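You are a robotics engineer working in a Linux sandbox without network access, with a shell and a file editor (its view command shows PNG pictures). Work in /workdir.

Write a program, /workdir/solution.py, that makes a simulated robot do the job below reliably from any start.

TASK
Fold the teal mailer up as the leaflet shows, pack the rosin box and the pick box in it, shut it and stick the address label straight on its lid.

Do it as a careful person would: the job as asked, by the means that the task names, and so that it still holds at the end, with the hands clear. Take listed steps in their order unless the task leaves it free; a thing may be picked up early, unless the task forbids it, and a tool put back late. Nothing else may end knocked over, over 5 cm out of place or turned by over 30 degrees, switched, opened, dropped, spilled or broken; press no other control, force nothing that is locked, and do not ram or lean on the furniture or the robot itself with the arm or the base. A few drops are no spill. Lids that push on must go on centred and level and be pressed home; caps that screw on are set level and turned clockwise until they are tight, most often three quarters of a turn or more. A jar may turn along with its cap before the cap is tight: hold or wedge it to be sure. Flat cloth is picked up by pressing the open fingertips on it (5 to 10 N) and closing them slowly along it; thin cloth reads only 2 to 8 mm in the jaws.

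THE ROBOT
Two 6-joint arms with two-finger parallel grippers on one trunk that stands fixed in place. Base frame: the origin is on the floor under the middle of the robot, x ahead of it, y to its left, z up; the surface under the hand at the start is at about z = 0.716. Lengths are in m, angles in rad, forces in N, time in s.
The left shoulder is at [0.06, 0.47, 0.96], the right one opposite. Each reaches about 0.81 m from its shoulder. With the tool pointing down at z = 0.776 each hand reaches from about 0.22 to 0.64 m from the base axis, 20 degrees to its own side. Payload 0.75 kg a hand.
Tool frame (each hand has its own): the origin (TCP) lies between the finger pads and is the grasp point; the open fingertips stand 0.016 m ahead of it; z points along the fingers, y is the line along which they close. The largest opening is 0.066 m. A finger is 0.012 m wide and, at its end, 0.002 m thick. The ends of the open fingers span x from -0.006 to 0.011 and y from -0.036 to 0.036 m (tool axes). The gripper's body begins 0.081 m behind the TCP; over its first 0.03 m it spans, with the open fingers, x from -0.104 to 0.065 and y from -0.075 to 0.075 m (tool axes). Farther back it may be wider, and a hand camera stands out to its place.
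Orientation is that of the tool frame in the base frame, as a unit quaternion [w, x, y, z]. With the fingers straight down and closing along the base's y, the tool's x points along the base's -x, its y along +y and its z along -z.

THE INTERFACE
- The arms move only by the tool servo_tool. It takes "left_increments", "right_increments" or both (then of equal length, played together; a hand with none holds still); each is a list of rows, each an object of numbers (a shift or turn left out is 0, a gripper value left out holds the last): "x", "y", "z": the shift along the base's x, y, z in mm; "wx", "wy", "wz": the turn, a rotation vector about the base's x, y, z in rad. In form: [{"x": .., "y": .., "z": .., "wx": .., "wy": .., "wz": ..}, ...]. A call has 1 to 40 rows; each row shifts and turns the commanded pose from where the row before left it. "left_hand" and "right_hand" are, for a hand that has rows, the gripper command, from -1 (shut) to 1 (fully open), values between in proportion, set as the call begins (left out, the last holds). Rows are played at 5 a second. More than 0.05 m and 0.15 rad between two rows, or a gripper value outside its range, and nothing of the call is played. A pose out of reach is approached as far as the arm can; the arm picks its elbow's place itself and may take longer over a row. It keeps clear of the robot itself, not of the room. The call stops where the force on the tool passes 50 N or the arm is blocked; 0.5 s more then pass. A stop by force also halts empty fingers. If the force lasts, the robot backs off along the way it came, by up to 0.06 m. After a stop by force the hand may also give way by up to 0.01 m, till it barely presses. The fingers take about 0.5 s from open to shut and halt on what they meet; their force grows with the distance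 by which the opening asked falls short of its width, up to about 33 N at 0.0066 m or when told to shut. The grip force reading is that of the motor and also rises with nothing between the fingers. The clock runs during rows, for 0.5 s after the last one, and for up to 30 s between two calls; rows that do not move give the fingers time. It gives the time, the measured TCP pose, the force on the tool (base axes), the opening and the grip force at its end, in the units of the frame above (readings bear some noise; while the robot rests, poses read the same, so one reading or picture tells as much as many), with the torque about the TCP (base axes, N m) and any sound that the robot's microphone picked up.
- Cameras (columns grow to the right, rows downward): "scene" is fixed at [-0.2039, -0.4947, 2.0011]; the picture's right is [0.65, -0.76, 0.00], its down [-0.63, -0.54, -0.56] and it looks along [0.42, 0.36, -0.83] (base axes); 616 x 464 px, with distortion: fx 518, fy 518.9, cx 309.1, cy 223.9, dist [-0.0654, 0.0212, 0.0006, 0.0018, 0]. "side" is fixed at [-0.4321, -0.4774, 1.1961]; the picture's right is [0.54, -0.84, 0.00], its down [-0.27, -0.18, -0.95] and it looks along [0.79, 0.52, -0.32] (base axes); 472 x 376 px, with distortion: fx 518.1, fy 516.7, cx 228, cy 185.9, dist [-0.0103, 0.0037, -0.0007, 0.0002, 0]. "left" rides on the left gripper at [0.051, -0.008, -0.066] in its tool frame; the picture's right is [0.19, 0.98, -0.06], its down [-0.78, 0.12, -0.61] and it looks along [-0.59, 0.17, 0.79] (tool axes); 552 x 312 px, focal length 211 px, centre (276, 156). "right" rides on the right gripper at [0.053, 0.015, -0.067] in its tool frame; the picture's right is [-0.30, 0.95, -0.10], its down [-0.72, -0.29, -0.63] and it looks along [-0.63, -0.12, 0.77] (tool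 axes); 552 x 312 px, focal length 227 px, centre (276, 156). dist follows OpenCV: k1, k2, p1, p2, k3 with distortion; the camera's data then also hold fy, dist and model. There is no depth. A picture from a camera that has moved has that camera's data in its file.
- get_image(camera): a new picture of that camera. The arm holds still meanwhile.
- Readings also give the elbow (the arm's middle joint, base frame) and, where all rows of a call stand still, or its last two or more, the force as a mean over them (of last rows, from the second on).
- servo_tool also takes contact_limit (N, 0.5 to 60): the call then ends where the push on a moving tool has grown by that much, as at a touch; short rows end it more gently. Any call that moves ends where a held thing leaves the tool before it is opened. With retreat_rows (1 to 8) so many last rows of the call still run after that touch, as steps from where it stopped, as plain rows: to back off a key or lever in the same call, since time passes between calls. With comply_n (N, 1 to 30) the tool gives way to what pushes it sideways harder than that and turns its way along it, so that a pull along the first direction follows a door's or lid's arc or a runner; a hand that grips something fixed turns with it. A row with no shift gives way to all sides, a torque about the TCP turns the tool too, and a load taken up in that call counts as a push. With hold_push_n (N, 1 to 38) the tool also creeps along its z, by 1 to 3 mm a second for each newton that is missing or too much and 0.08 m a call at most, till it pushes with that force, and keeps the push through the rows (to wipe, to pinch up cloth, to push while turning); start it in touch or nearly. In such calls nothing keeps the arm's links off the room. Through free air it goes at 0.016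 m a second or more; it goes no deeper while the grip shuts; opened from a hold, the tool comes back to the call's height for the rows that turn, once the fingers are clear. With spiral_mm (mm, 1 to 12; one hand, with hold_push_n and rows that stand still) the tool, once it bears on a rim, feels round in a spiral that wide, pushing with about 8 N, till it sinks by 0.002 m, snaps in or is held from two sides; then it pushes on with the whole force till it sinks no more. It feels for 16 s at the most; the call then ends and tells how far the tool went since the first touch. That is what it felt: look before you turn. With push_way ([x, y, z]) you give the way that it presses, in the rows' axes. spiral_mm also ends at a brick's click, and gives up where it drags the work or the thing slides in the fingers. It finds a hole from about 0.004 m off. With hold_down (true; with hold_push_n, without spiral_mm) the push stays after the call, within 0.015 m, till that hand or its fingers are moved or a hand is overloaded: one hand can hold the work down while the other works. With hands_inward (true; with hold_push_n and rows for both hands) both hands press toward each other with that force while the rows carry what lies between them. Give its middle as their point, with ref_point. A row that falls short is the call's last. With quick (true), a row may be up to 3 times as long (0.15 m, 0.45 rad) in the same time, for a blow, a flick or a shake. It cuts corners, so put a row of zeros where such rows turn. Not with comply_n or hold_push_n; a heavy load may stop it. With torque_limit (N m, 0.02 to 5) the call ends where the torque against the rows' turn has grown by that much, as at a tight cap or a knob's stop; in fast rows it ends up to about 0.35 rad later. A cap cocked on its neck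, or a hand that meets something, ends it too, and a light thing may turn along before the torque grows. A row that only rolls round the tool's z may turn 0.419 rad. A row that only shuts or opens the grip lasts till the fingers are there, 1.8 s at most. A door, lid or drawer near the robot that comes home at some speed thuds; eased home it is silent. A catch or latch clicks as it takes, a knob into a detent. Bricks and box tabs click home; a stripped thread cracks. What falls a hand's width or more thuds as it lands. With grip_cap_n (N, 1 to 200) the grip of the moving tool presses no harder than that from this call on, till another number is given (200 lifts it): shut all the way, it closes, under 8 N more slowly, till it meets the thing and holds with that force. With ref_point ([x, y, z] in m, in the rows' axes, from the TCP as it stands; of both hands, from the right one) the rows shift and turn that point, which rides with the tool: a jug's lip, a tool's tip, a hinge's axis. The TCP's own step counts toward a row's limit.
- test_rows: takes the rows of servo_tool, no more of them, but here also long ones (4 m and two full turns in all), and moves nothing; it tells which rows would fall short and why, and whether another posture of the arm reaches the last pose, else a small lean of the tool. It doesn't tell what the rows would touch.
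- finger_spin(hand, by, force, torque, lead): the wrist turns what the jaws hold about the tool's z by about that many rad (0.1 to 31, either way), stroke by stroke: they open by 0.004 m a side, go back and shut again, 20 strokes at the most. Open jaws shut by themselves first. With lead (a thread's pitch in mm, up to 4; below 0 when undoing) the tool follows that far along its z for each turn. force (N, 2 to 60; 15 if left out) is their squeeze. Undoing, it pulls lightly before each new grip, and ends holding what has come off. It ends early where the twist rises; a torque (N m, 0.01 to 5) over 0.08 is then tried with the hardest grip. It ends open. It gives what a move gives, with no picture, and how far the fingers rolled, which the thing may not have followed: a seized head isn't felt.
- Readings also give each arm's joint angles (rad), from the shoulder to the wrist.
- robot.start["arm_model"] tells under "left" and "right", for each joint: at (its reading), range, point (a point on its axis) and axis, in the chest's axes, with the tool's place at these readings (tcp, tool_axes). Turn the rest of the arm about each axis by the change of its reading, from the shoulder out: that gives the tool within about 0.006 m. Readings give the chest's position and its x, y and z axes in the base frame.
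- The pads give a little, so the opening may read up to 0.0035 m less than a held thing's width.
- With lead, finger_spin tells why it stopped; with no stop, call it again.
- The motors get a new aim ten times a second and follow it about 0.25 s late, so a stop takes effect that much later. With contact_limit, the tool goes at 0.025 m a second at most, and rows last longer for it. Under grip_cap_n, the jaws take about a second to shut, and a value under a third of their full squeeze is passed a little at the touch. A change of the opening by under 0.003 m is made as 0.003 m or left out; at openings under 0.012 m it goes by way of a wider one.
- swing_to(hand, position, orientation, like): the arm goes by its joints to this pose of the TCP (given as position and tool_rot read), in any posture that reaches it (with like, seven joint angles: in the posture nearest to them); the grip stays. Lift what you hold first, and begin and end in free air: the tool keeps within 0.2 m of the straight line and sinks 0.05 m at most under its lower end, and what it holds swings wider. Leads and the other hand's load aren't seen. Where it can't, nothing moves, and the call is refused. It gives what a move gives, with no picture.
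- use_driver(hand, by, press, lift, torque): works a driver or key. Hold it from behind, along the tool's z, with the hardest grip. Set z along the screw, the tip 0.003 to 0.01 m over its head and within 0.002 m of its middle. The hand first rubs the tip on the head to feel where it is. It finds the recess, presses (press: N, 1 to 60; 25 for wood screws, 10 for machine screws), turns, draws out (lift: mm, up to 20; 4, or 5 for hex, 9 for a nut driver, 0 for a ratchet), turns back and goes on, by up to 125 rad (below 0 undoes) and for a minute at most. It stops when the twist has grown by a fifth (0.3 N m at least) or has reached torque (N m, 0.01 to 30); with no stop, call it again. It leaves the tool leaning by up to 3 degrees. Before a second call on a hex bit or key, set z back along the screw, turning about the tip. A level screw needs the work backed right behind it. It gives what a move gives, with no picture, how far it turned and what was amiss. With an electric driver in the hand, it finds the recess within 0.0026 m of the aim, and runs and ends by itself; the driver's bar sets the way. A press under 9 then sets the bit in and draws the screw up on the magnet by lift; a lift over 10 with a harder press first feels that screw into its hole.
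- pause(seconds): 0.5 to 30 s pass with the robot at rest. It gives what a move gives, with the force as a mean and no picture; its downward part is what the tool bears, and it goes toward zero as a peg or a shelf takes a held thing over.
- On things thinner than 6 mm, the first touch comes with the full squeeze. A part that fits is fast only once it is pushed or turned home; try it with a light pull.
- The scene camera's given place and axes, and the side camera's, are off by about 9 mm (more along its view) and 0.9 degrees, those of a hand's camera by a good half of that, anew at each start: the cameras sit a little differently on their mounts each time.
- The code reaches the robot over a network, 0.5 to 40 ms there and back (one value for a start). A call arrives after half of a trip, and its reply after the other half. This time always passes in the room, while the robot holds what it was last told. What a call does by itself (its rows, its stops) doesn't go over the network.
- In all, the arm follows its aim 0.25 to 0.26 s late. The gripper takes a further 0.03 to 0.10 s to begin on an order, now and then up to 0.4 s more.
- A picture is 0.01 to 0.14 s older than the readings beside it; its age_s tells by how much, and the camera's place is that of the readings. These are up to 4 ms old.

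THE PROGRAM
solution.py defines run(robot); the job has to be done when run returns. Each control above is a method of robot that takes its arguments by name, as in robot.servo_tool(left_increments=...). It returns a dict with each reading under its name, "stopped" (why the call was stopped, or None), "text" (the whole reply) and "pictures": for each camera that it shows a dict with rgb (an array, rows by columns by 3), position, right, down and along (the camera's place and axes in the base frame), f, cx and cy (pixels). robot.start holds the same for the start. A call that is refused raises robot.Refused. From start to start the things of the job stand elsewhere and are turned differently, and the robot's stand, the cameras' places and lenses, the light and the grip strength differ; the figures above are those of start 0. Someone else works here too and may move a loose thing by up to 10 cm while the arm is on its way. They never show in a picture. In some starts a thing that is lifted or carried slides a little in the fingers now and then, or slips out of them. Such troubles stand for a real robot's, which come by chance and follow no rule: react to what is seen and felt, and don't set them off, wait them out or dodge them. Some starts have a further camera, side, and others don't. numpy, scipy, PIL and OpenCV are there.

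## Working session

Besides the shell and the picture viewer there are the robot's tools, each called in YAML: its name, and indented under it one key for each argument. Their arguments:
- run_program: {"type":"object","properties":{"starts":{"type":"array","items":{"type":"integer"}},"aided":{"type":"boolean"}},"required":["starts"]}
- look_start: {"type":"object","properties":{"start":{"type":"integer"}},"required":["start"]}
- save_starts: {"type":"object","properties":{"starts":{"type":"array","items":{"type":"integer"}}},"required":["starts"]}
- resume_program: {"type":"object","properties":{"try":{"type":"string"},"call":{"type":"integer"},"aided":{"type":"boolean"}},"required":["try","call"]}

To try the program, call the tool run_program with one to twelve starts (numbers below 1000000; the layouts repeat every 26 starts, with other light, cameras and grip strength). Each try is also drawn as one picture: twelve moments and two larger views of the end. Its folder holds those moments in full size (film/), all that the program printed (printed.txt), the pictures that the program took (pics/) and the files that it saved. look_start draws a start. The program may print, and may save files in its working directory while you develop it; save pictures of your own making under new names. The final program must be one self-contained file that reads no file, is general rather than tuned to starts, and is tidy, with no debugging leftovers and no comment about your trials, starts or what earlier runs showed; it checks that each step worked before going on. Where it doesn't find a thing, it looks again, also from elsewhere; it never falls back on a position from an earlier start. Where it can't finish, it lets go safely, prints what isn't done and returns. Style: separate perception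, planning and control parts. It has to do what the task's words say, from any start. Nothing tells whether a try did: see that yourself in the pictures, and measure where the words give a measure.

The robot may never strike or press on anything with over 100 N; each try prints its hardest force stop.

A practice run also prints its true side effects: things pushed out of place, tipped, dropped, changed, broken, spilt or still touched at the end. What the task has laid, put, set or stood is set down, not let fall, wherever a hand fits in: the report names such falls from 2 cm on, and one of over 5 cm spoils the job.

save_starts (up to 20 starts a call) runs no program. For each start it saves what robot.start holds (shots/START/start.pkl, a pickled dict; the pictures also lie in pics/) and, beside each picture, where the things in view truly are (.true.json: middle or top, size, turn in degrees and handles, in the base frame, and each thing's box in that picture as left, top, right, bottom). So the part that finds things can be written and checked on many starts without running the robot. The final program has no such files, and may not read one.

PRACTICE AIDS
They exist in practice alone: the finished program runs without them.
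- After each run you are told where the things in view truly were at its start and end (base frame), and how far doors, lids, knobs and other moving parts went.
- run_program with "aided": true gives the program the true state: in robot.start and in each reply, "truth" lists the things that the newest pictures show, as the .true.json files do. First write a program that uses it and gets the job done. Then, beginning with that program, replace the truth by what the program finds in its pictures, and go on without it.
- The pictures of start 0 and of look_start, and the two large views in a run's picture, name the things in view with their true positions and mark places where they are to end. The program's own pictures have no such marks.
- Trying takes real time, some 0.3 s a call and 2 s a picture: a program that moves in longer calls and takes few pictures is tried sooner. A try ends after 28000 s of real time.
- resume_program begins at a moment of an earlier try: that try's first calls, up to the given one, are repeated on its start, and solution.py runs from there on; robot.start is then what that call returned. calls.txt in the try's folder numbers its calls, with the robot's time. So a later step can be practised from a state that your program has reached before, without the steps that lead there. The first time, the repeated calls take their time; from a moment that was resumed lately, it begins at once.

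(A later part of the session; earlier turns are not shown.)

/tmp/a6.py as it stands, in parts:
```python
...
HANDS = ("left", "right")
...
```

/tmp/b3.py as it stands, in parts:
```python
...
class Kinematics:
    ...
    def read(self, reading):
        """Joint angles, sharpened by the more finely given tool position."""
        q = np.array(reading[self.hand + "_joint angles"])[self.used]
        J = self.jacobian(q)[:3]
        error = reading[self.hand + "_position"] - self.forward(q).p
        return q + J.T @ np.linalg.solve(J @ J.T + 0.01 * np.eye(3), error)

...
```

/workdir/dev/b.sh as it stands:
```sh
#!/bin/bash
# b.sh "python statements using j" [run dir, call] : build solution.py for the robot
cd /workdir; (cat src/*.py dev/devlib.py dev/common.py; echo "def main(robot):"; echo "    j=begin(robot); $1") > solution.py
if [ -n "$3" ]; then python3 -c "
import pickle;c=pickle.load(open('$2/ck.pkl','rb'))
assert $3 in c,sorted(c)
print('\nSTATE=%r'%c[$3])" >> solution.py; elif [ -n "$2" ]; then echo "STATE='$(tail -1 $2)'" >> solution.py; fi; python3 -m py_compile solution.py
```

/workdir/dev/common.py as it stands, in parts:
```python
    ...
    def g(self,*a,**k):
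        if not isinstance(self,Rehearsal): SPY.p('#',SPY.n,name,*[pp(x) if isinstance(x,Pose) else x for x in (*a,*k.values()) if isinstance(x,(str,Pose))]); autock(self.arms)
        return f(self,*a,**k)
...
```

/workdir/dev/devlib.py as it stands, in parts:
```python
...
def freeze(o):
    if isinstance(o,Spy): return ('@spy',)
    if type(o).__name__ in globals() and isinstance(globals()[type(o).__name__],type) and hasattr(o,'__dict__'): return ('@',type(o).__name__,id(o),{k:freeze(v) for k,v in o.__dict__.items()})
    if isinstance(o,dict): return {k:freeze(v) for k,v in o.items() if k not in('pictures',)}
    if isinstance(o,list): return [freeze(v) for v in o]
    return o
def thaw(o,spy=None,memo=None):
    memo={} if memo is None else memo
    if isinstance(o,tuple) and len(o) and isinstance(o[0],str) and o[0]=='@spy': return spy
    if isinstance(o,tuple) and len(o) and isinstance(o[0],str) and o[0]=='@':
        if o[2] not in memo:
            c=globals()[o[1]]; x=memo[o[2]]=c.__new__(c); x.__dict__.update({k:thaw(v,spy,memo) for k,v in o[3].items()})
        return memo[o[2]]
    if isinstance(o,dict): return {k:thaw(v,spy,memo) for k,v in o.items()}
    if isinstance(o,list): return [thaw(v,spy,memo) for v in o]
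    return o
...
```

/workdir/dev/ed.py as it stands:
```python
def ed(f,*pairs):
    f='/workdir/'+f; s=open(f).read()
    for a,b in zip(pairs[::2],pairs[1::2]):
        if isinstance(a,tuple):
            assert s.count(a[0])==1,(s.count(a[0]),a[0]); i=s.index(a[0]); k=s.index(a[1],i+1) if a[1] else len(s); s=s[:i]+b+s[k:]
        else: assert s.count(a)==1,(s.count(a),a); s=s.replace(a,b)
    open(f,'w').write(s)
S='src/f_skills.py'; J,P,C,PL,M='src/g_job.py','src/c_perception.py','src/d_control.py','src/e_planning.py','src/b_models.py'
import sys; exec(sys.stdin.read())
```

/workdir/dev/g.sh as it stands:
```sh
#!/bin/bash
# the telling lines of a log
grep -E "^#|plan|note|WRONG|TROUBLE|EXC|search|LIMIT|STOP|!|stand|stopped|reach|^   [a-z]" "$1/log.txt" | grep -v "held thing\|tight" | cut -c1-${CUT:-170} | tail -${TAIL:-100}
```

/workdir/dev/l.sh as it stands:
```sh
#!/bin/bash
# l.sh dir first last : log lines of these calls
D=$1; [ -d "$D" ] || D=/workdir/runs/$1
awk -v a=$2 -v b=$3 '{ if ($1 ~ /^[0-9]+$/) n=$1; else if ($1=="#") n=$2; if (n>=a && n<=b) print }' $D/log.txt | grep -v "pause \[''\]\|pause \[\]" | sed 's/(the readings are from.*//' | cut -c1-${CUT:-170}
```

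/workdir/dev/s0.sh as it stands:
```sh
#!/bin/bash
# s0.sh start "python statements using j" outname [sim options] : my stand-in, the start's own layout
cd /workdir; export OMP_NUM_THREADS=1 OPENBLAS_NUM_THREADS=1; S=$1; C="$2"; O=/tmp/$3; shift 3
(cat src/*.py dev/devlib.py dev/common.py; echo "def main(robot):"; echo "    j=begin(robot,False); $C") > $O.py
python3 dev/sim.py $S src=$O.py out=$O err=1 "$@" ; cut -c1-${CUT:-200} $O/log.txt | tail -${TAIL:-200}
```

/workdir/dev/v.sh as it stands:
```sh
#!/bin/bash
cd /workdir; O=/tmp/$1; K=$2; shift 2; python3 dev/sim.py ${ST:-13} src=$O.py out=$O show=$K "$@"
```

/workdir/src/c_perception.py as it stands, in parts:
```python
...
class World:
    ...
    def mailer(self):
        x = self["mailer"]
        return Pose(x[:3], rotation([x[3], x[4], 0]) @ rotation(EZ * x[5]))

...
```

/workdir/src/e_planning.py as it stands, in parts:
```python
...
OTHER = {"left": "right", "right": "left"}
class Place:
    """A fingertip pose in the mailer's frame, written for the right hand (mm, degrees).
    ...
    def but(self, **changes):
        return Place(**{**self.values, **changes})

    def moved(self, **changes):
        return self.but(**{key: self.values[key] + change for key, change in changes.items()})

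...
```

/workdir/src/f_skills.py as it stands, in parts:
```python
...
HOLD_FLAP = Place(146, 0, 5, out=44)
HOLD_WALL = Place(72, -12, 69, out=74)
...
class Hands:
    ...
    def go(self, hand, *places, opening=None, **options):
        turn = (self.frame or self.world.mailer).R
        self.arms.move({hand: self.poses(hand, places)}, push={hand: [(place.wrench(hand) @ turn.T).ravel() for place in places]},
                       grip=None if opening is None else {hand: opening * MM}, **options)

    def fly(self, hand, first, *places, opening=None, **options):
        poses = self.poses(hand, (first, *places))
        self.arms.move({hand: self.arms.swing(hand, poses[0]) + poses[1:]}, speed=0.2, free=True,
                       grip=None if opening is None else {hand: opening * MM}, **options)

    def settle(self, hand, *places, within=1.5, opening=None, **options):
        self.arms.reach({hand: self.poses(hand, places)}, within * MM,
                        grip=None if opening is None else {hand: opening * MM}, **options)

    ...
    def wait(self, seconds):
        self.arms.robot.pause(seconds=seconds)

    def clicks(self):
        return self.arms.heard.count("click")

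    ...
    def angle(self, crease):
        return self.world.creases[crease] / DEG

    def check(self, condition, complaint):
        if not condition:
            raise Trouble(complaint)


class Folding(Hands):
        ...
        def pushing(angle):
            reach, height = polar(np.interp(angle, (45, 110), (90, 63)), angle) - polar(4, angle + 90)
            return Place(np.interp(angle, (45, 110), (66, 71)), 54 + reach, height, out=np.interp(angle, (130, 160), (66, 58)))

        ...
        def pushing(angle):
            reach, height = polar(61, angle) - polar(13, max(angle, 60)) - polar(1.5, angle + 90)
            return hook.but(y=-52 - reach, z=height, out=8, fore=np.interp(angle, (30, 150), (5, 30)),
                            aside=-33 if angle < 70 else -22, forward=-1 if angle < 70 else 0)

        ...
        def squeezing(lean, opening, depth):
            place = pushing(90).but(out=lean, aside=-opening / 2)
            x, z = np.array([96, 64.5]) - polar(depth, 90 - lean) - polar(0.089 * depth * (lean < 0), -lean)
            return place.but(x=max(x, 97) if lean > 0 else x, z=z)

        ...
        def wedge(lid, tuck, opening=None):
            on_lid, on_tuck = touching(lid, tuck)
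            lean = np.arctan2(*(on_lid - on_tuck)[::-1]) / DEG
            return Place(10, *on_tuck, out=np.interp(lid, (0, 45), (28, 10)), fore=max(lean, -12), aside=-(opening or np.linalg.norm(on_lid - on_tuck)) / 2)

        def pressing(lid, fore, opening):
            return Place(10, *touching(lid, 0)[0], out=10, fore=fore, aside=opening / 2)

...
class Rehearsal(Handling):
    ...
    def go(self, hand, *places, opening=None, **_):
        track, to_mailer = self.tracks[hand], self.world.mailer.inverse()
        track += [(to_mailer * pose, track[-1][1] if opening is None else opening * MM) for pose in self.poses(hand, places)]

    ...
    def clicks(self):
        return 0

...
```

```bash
        return bool(step.creases or step.box)

    def do_next_step(self):
        for tries_left in reversed(range(TRIES)):
            steps = self.agenda()
            try:
                steps[0].work(self, self.make_room(steps))
                self.inspect(steps[0])
                break
            except Trouble as trouble:
                if not tries_left:
                    raise
                print(f"Trying again to {steps[0].words}: {trouble}.")
                if self.recover(steps[0]):
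                    break
        self.done += 1

    def work(self):
        self.prepare()
        while self.agenda():
            self.do_next_step()


def run(robot):
    job = Job(robot)
    try:
        job.work()
        print("Done: the mailer is folded, packed, shut and labelled.")
    except (Trouble, robot.Refused) as trouble:
        job.back_off()
        print(f"Stopped: {trouble}. Not done: {', '.join(step.words for step in job.agenda())}.")
EOF
python3 dev/ed.py <<'EOF'
ed(P,'''    def trace_box(self''','''    def follow_box(self, name, views):
        """Notice if views that were not aimed at a box plainly show it somewhere else."""
        known = self.things.get(name)
        if self.find_box(name, views, 0.35) and known and np.linalg.norm(self.things[name].p - known.p) < 20 * MM:
            self.things[name] = known

    def trace_box(self''')
ed(S,'''        things[name] = plan_box_grip(''','''        self.check(name in things, f"the {name} is not in sight")
        things[name] = plan_box_grip(''',
'''        label, views = self.bench''','''        self.check("feeder" in self.bench.things, "the label is not in sight")
        label, views = self.bench''')
EOF
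cat > dev/common.py <<'EOF'
def sync(w,spread=1): w.assume_creases({n:SPY.T['teal mailer '+t]['now'] for n,t in TN.items() if 'teal mailer '+t in SPY.T},spread)
def now(n): return SPY.T['teal mailer '+TN[n]]['now']
def pp(p): return f"{iv(p.p[:2]*1e3)}/{p.yaw/DEG:.0f}" if p else '-'
def traced(cls,name,show=None):
    f=getattr(cls,name)
    def g(self,*a,**k):
        if not isinstance(self,Rehearsal): SPY.p('#',SPY.n,name,*[pp(x) if isinstance(x,Pose) else x for x in (*a,*k.values()) if isinstance(x,(str,Pose))]); autock(self.arms)
        return f(self,*a,**k)
    g.__name__=name; setattr(cls,name,g)
def steps(j,last=99):
    while j.agenda() and j.done<last: j.do_next_step()
def begin(robot,quick=True):
    global plan_stations
    for n in 'raise_back_wall fold_back_wall fold_front_wall fold_ears fold_side lock_side fold_tuck fold_wing shut_lid'.split(): traced(Folding,n)
    for n in 'drag carry take_box put_box pack lay_label press_label'.split(): traced(Handling,n)
    for n in 'look_around recover'.split(): traced(Job,n)
    ps,note,init=plan_stations,Bench.note,Trouble.__init__
    def plan_stations(*a):
        r=ps(*a)
        if r[0][0]: SPY.p('  plan',*[h[0].upper()+(pp(s) if s else '') for s,h in r])
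        return r
    def _note(self,name,found,least):
        t=SPY.T.get({'feeder':'address label'}.get(name,name)); p=found[1]*LABEL_ON_FEEDER if name=='feeder' else found[1]
        if least!=.35 or found[0]>.28 and t and np.linalg.norm((p.p-t['centre'])[:2])>.015: SPY.p('  note',name,f'{found[0]:.2f}',pp(p),*([f"err {iv((p.p-t['centre'])*1e3)}/{wrap(p.yaw/DEG-t['yaw'],90):.0f}"] if t else []))
        return note(self,name,found,least)
    survey=Hands.survey
    def _survey(self,*h,**k):
        r=survey(self,*h,**k)
        if 'teal mailer' in SPY.T:
            bad={n:now(n) for n,t in TN.items() if 'teal mailer '+t in SPY.T and abs(now(n)-self.angle(n))>(25 if n[-3:] in('ear','top','ner') else 8)}
            if bad: SPY.p('  WRONG',*[f'{SHORT[n]} {self.angle(n):.0f} is {v:.0f}' for n,v in bad.items()])
        else: SPY.p('  est',pp(self.world.mailer),*[f'{SHORT[n]}={self.angle(n):.0f}' for n in TN if abs(self.angle(n))>3])
        return r
    def _init(self,*a):
        init(self,*a); SPY.p('TROUBLE',SPY.n,*a,'<',*[f.name for f in traceback.extract_stack()[::-1] if f.name not in 'g _init check move _move go fly settle reach'.split()][:2])
    Bench.note,Hands.survey,Trouble.__init__=_note,_survey,_init
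    j=restore() if 'STATE' in globals() else Job(robot)
    SPY.job=j; SPY.world=j.world; return j
def ft(j,h):
    w=j.world; t=w.mailer.inverse()*w.tip(h); o=w.opening[h]/2; SPY.p('   tips',(t([[0,-o,0],[0,o,0]])*1e3).round(1).tolist(),'ff',j.arms.reading[h+'_finger_force'])
EOF
python3 - <<'EOF'
s=open('/workdir/dev/devlib.py').read()
s=s.replace("call,move,see=Arms._call,Arms.move,World.see_mailer","call,move,see,find=Arms._call,Arms.move,World.see_mailer,World.find_mailer; seen=[]")
a=s.index("    def _see(self"); b=s.index("    jp=Arms.joint_path")
s=s[:a]+'''    def tell(self,*a):
        m=spy.T.get('teal mailer'); tr=lambda n:spy.T.get('teal mailer '+TN[n],{}).get('now',0)
        spy.p('  see',*a,*([f"err {iv((self.mailer.p-m['centre'])[:2]*1e3)}/{self.mailer.yaw/DEG-m['yaw']:.1f}",*[f'{SHORT[n]}{v/DEG-tr(n):+.0f}' for n,v in self.creases.items() if abs(v/DEG-tr(n))>(12 if n[-3:] in('ear','top','ner') else 4)]] if m else [pp(self.mailer)]))
    def _see(self,view,*a,**kw):
        r=see(self,view,*a,**kw)
        if seen: seen.append(r)
        elif view.camera in HANDS: tell(self,view.camera[:2],f'{r[0]}/{r[1]}')
        return r
    def _find(self,views,guesses):
        seen[:]=[0]; r=find(self,views,guesses); t=np.reshape(seen[1:],(-1,len(views),2)).sum(1); seen[:]=[]; tell(self,*[f'{a}/{b}' for a,b in t]); return r
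    World.find_mailer=_find
'''+s[b:]
open('/workdir/dev/devlib.py','w').write(s)
s=open('/workdir/dev/g.sh').read().replace('SYNC','WRONG|TROUBLE')
open('/workdir/dev/g.sh','w').write(s)
EOF
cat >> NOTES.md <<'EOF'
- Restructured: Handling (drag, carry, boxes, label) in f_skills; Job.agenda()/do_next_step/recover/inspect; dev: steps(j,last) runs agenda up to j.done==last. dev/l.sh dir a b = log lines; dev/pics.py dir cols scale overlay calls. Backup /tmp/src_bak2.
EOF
for n in 3 6; do (dev/s0.sh $n "j.prepare();steps(j,13)" b$n | grep "^sim" ) & done; wait; dev/g.sh /tmp/b3 | grep -v note; dev/g.sh /tmp/b6 | grep -v note
```

```text
TROUBLE 5 the left hand cannot reach where it has to go < swing tour
TROUBLE 7 the left hand cannot reach where it has to go < swing tour
# 39 look_around
  plan R385,20/-90 L L L R L R L L L R L L R L
# 55 take_box left pick box
EXC PicklingError("Can't pickle <class 'Pose'>: attribute lookup Pose on builtins failed") steps>do_next_step>make_room>clear_boxes>g>take_box>go>_move>autock
TROUBLE 5 the left hand cannot reach where it has to go < swing tour
TROUBLE 7 the left hand cannot reach where it has to go < swing tour
# 39 look_around
  plan L340,-100/-82 R R400,-120/-82 L R370,0/-90 L R L L R R L355,0/-82 L R L
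# 55 take_box left pick box
EXC PicklingError("Can't pickle <class 'Pose'>: attribute lookup Pose on builtins failed") steps>do_next_step>make_room>clear_boxes>g>take_box>go>_move>autockTraceback (most recent call last):
  File "/workdir/dev/sim.py", line 191, in <module>
    G['run'](sim); sim.save(); pickle.dump(sim.saves,open('saves.pkl','wb')); pickle.dump(sim.film,open('film.pkl','wb'))
    ~~~~~~~~^^^^^
  File "/tmp/b6.py", line 2198, in run
    if 'a' in SPY.__dict__: autock(SPY.a)
                            ~~~~~~^^^^^^^
  File "/tmp/b6.py", line 2179, in autock
    SPY.a=a; CK[SPY.n]=base64.b64encode(zlib.compress(pickle.dumps((SPY.n,SPY.T,freeze(getattr(SPY,'job',None) if 'job' in SPY.__dict__ else a))),1)).decode()
                                                      ~~~~~~~~~~~~^^^^^^^^^^^^^^^^^^^^^^^^^^^^^^^^^^^^^^^^^^^^^^^^^^^^^^^^^^^^^^^^^^^^^^^^^^^^^^^
_pickle.PicklingError: Can't pickle <class 'Pose'>: attribute lookup Pose on builtins failed
Traceback (most recent call last):
  File "/workdir/dev/sim.py", line 191, in <module>
    G['run'](sim); sim.save(); pickle.dump(sim.saves,open('saves.pkl','wb')); pickle.dump(sim.film,open('film.pkl','wb'))
    ~~~~~~~~^^^^^
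  File "/tmp/b3.py", line 2198, in run
    if 'a' in SPY.__dict__: autock(SPY.a)
                            ~~~~~~^^^^^^^
  File "/tmp/b3.py", line 2179, in autock
    SPY.a=a; CK[SPY.n]=base64.b64encode(zlib.compress(pickle.dumps((SPY.n,SPY.T,freeze(getattr(SPY,'job',None) if 'job' in SPY.__dict__ else a))),1)).decode()
                                                      ~~~~~~~~~~~~^^^^^^^^^^^^^^^^^^^^^^^^^^^^^^^^^^^^^^^^^^^^^^^^^^^^^^^^^^^^^^^^^^^^^^^^^^^^^^^
_pickle.PicklingError: Can't pickle <class 'Pose'>: attribute lookup Pose on builtins failed
```

```bash
cd /workdir && python3 - <<'EOF'
s=open('/workdir/dev/devlib.py').read()
s=s.replace("    if isinstance(o,list): return [freeze(v) for v in o]","    if type(o) in(list,tuple): return type(o)(freeze(v) for v in o)")
s=s.replace("    if isinstance(o,list): return [thaw(v,spy,memo) for v in o]","    if type(o) in(list,tuple): return type(o)(thaw(v,spy,memo) for v in o)")
open('/workdir/dev/devlib.py','w').write(s)
s=open('/workdir/dev/g.sh').read().replace('held thing','swing tour\\|held thing')
open('/workdir/dev/g.sh','w').write(s)
EOF
for n in 3 6; do (dev/s0.sh $n "j.prepare();steps(j,13)" b$n 2>&1 | grep "^sim\|Error" ) & done; wait; dev/g.sh /tmp/b3 | grep -v "note\|cam:[LR]I"; dev/g.sh /tmp/b6 | grep -v "note\|cam:[LR]I"
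```

```text
sim 999s real 271s calls 643 END front=86 back=91 lid=83 tuck=95 LFE=90 LBE=90 LO=90 LT=90 LI=90 LW=95 RFE=90 RBE=90 RO=90 RT=90 RI=90 RW=91 M271,-49,719/-62 R247,-43,732/111 P279,-83,731/124 A273,-479,794/-59
sim 1028s real 272s calls 712 END front=86 back=91 lid=57 tuck=26 LFE=90 LBE=90 LO=90 LT=90 LI=90 LW=88 RFE=90 RBE=90 RO=90 RT=90 RI=90 RW=88 M338,-25,724/-85 R360,28,736/81 P353,-72,735/-60 A272,-466,798/-111
# 39 look_around
  plan R385,20/-90 L L L R L R L L L R L L R L
# 55 take_box left pick box
# 66 put_box left 430,360/138
# 71 take_box left rosin box
# 82 put_box left 270,344/56
# 87 drag 385,20/-90
# 98 raise_back_wall right
124 R 105,32,48 e0,3,3 | back=83 lid=-2 LBE=-4 LW=-2 RBE=26 RW=-5 M377,1,724/-91 {!L.rail:LBE3 !L.rail:LW1 L:floor18 R:RBE5 R:RW1 R:table13}
126 R 175,32,124 | back=44 LBE=-2 RBE=10 {!L.rail:LBE0 L:floor18 R:RBE2}
# 133 fold_back_wall right
# 151 fold_front_wall right
# 183 fold_ears left
# 210 fold_ears right
# 237 fold_side left
# 265 lock_side left
268 L -85,-1,29 e2,1,3 w42.1 | LT=57 LI=101 {!L.cam:lid0 L:LI3 L:LO4 R:RO15}
269 L -89,-1,30 e3,1,5 w33.4 | back=90 LT=56 LI=110 {!L.cam:lid0 L:LI3 L:LO5 L:LT1 R:RO15}
TROUBLE 280 the tabs did not click into their slots < lock_side fold_side
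# 280 recover
# 288 look_around
# 310 fold_side right
# 338 lock_side right
TROUBLE 353 the tabs did not click into their slots < lock_side fold_side
# 353 recover
# 361 look_around
# 383 pack left pick box
# 383 take_box left pick box
# 402 put_box left 395,-14/-81
# 414 pack left rosin box
# 414 take_box left rosin box
# 430 put_box left 387,41/-81
# 442 fold_tuck left
# 462 fold_wing right
# 482 fold_wing left
# 502 shut_lid left
TROUBLE 519 the lid crease is at 82 degrees < inspect do_next_step
# 519 recover
# 527 look_around
  WRONG tuck 88 is 98
TROUBLE 549 the lid crease is at 79 degrees < inspect recover
# 549 shut_lid left
TROUBLE 567 the lid crease is at 56 degrees < inspect do_next_step
# 567 recover
# 575 look_around
TROUBLE 597 the lid crease is at 56 degrees < inspect recover
# 597 shut_lid left
TROUBLE 616 the lid crease is at 58 degrees < inspect do_next_step
# 616 recover
# 624 look_around
TROUBLE 646 the lid crease is at 58 degrees < inspect recover
# 646 shut_lid left
TROUBLE 664 the lid crease is at 59 degrees < inspect do_next_step
# 664 recover
# 672 look_around
TROUBLE 694 the lid crease is at 58 degrees < inspect recover
# 694 shut_lid left
TROUBLE 712 the lid crease is at 60 degrees < inspect do_next_step
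EXC Trouble('the lid crease is at 60 degrees') steps>do_next_step>inspect>check
   raise Trouble(complaint)
# 39 look_around
  plan L340,-100/-82 R R400,-120/-82 L R370,0/-90 L R L L R R L355,0/-82 L R L
# 55 take_box left pick box
# 66 put_box left 286,312/6
# 71 take_box left rosin box
# 82 put_box left 318,392/148
# 87 drag 374,-116/-85
# 98 drag 340,-100/-82
# 109 raise_back_wall left
132 L -105,32,47 e0,2,2 | back=84 lid=-2 LBE=25 LW=-5 RBE=-1 {!R.rail:RBE0 !R.rail:RW1 L:LBE6 L:LW1 L:table12 R:floor14}
134 L -174,33,124 | back=47 lid=1 LBE=10 {!R.rail:RW0 L:LBE2 R:floor16}
# 141 fold_back_wall right
  plan R400,-120/-82 L R370,0/-90 L R L L R R L355,0/-82 L R L
# 159 drag 400,-120/-82
# 170 fold_front_wall right
181 R 100,-83,10 e1,-7,-3 w58.8 | front=18 M391,-119,719/-82 FORCE STOP {R:RFE9 R:RO31}
TROUBLE 182 a move was cut short < pinch_up fold_front_wall
# 182 recover
# 190 look_around
TROUBLE 212 the front crease is at 5 degrees < inspect recover
# 212 fold_front_wall right
# 244 fold_ears left
  plan R370,0/-90 L R L L R R L355,0/-82 L R L
# 271 drag 370,0/-90
# 282 fold_ears right
# 309 fold_side left
# 337 lock_side left
341 L -88,-1,30 e4,1,4 w33.4 | LBE=94 LO=90 LT=55 LI=110 {!L.cam:lid0 L:LI3 L:LO5 L:LT2 R:RO15}
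343 L -89,-1,42 e5,2,16 w14.8 | LFE=90 LBE=90 LO=91 LT=88 LI=93 RO=3 M375,-15,725/-88/tilt3 click FORCE STOP {L:LI30 L:LO36 L:LT0 R:RO15}
344 R 144,-2,5 | LT=90 LI=91 RO=4 M375,-15,725/-88/tilt4 FORCE STOP {L:LI31 L:LO37 R:RO34}
TROUBLE 344 a move was cut short < lock_side fold_side
# 344 recover
345 L -66,-11,118 e-2,0,-5 w36.5 | LO=90 LI=90 M375,-15,719/-88 {!L.cam:lid0 L:LI8 L:LO10 R:RO3}
# 352 look_around
# 374 fold_side right
# 402 lock_side right
TROUBLE 417 the tabs did not click into their slots < lock_side fold_side
# 417 recover
# 425 look_around
  plan L340,-20/-90 L R R L L R L
# 447 carry 340,-20/-90
# 457 pack left pick box
# 457 take_box left pick box
# 476 put_box left 343,-48/-90
# 488 pack left rosin box
# 488 take_box left rosin box
# 507 put_box left 343,7/-90
# 519 fold_tuck right
# 539 fold_wing right
# 559 fold_wing left
# 579 shut_lid left
TROUBLE 596 the lid crease is at 83 degrees < inspect do_next_step
# 596 recover
  WRONG tuck 87 is 97
# 604 look_around
  WRONG tuck 87 is 98
TROUBLE 626 the lid crease is at 81 degrees < inspect recover
# 626 shut_lid right
```

```bash
cd /workdir && sed -i "s/said+='\\\\nclick'/said+='\\\\nclick, click'/" dev/sim.py && dev/l.sh /tmp/b3 498 519; dev/l.sh /tmp/b6 579 596 | cut -c1-150; ST=3 dev/v.sh b3 504,505,507,508,510,511 "eyes=[(6,0,.7),(3,-5,3)]" zoom=1.3 aim=0,0,30
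```

```text
498 R 225,-72,151 w66.0 | back=88
  see 1229/1314 1189/1274 1228/1312 1228/1312 err -2,1/0.3 tuck+5
# 502 shut_lid left
503 L -130,18,206 w48.0 |
504 L -10,57,170 | tuck=86 {L:tuck1}
505 L -10,57,170 F-11,-10,1 | {L:tuck1}
506 L -10,-12,112 e0,-4,-2 F-13,-9,4 | back=91 lid=46 tuck=103 M404,15,724/-81 {L:lid1 L:tuck3}
507 L -9,-15,110 e1,-6,2 w42.3 | back=90 lid=48 tuck=111 M402,14,724/-81 R395,44,736/100 P406,-9,735/-81 {L:lid10 L:tuck5}
508 L -9,-14,106 e1,-6,2 w36.7 | back=89 lid=52 tuck=123 RT=90 M401,14,724/-80 R394,44,736/100 P405,-10,735/-81 {L:lid3 L:tuck6}
509 L -8,-24,74 e2,-5,-1 | lid=76 tuck=120 M403,13,724/-81 R397,44,736/100 P407,-10,735/-81 {L:lid11 L:tuck5}
510 L -8,-27,78 e2,-4,1 w44.7 | back=91 lid=73 tuck=105 M404,13,724/-81 {L:lid10 L:tuck4}
511 L -8,-28,82 e2,2,0 w54.1 | front=84 tuck=98 M403,13,724/-81 R396,44,736/100 {L:lid3}
512 L -9,-30,64 e1,2,-1 | front=85 lid=92 tuck=88 M402,13,724/-81 P406,-10,735/-81 {L:lid6}
513 L -9,-31,64 e1,1,-1 F1,1,16 | M402,14,724/-81 {L:lid13}
514 L -9,-32,140 e1,0,5 | lid=79 tuck=97 R395,45,736/100 {L:lid14}
515 L -225,-72,150 w66.0 | R395,44,736/100 P406,-10,735/-80
  see 1033/1192 1152/1227 1068/1210 1068/1210 err -2,1/0.2 tuck-6
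TROUBLE 519 the lid crease is at 82 degrees < inspect do_next_step
# 519 recover
# 579 shut_lid left
580 L -130,1,204 w48.0 | R329,7,732/90 P347,-36,731/101
581 L -11,41,168 e-1,0,-2 | RW=91 M354,-2,719/-76 R328,7,732/91 {L:tuck0}
582 L -10,41,169 | P346,-36,731/101
583 L -10,-16,111 e0,-4,-2 | lid=47 tuck=96 P347,-36,731/101 {L:lid3 L:tuck2}
584 L -10,-20,111 e0,-6,2 w42.2 | lid=49 tuck=104 M352,-2,719/-76 R327,8,732/90 P345,-36,731/101 {L:lid8 L:tuck4}
585 L -10,-19,107 e0,-7,2 w36.6 | back=90 lid=53 tuck=115 M352,-2,719/-75 R327,8,732/89 P345,-36,731/100 {L:lid4 L:tuck6}
586 L -9,-31,73 e1,-7,-3 | back=91 lid=77 tuck=110 M355,-2,719/-76 R329,8,732/89 P347,-36,731/101 {L:lid8 L:tuck4}
587 L -10,-29,79 w44.0 | front=84 lid=73 tuck=99 RT=90 R329,9,732/90 P348,-36,731/101 {L:front2 L:lid5 L:tuck3}
588 L -11,-32,81 e-1,2,-1 w54.1 | front=83 lid=75 tuck=97 M354,-2,719/-76 P347,-36,731/101 {L:lid4}
589 L -11,-35,63 e-1,1,-2 | front=87 lid=92 tuck=87 M353,-2,719/-76 R328,9,732/90 P348,-35,731/102 {L:lid8}
590 L -11,-36,63 e-1,1,-2 F-6,-1,17 | M353,-1,719/-76 {L:lid13}
591 L -9,-36,141 e1,0,5 | lid=82 tuck=96 M351,-2,719/-76 R325,8,732/90 P346,-35,731/102 {L:lid13}
592 L -225,-72,149 w66.0 | lid=81 RI=90 M347,-4,719/-75 R321,6,732/92 P342,-37,731/103
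  see 624/880 756/956 720/957 726/977 err -1,1/0.2 tuck-8
TROUBLE 596 the lid crease is at 83 degrees < inspect do_next_step
# 596 recover
```

View /workdir/v/a.png

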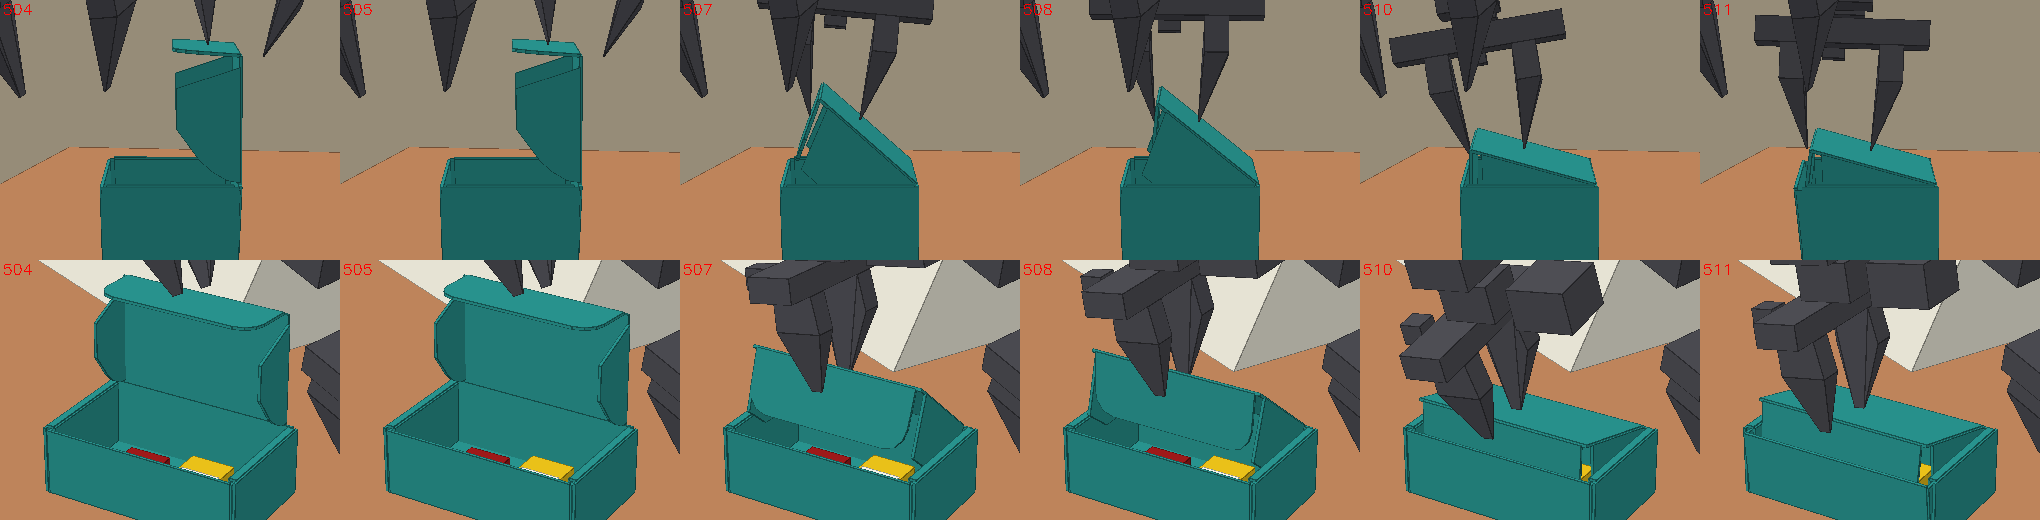

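```bash
cd /workdir && python3 dev/ed.py <<'EOF'
ed(S,
('''        enough = self.clicks() + 2
''','''        for lean, opening, depth in'''),
'''        enough = 2 + 2 * self.stands(OTHER[hand])
        shut, astride = squeezing(-19, 21, 36), Place(89, -3, 32, out=-15, fore=8, twist=-90)
        if self.stands(hand):
            self.fly(hand, astride.but(x=130, y=-20, z=120, out=0), astride.but(z=80, out=0), squeezing(-10, 50, 20), opening=50)
        else:
            self.fly(hand, pushing(30).moved(x=80, z=100), pushing(30).moved(x=35, z=30), opening=50)
            self.go(hand, *map(pushing, (45, 55, 65, 76, 88)), squeezing(8, 50, 12), squeezing(-10, 50, 20))
''',
'''opening=opening)
        shut, astride = squeezing(-19, 21, 36), Place(89, -3, 32, out=-15, fore=8, twist=-90)
''','''opening=opening)
''',
'''    def hold_place(self, hand):
        return HOLD_WALL if self.angle(hand + " outer") > 70 else HOLD_FLAP
''','''    def stands(self, side):
        return bool(self.angle(side + " outer") > 70)

    def hold_place(self, hand):
        return HOLD_WALL if self.stands(hand) else HOLD_FLAP
''',
('''        self.fly(hand, wedge(lid, tuck, 48).moved(x=120''','''        self.go(hand, pressing(90, -2, 54), pressing'''),
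'''        if lid < 63:
            low = max(44, lid)
            self.fly(hand, wedge(lid, tuck, 48).moved(x=120, y=-40, z=40), opening=48)
            self.settle(hand, wedge(lid, tuck, 48).moved(z=35), wedge(lid, tuck, 48).moved(z=8))
            self.go(hand, *[wedge(a, b, 48).but(press=4) for a, b in np.linspace((lid, tuck), (low, 100), 8)], speed=0.04)
            self.go(hand, wedge(max(low, 47), 112).but(press=4), opening=42)
            self.go(hand, wedge(max(low, 50), 125).but(press=4), opening=36)
            self.go(hand, *[wedge(max(low, angle), 125).but(press=4) for angle in (56, 62, 68, 73)], speed=0.04)
            self.go(hand, pressing(74, 10, 44).but(press=3), opening=44)
        else:
            self.fly(hand, pressing(lid, -2, 54).moved(z=40), opening=54)
        self.go(hand, pressing(75, -2, 54).but(press=3), opening=54)
        self.go(hand, *[pressing(angle, -2, 54).but(press=5) for angle in (80, 85, 90)], speed=0.04)
        self.go(hand, pressing(90, -2, 54).but(press=14))
        self.wait(5)
''')
ed(J,'''Step = namedtuple("Step", "words work hands creases short box", defaults=({}, 0, None))''',
'''Step = namedtuple("Step", "words work hands creases short clicks box", defaults=({}, 0, 0, None))''',
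'''# creases: the degrees at which they usually rest after the step; short: by how much they may fall short.''',
'''# What shows that a step worked: the degrees at which its creases usually rest and by how much they may fall short,
# the number of tabs that have clicked home by then, and the box that is in the mailer.''',
'''("outer", "top", "inner")}, 20) for side in HANDS],''','''("outer", "top", "inner")}, 20, clicks) for side, clicks in zip(HANDS, (2, 4))],''',
'''all(self.hold_place(side) is HOLD_WALL for side in HANDS)''','''all(map(self.stands, HANDS))''',
'''        self.check(not step.box or''','''        self.check(self.clicks() >= step.clicks, "a tab has not clicked into its slot")
        self.check(not step.box or''')
EOF
dev/b.sh "j.work()"
```

```text
(no output)
```

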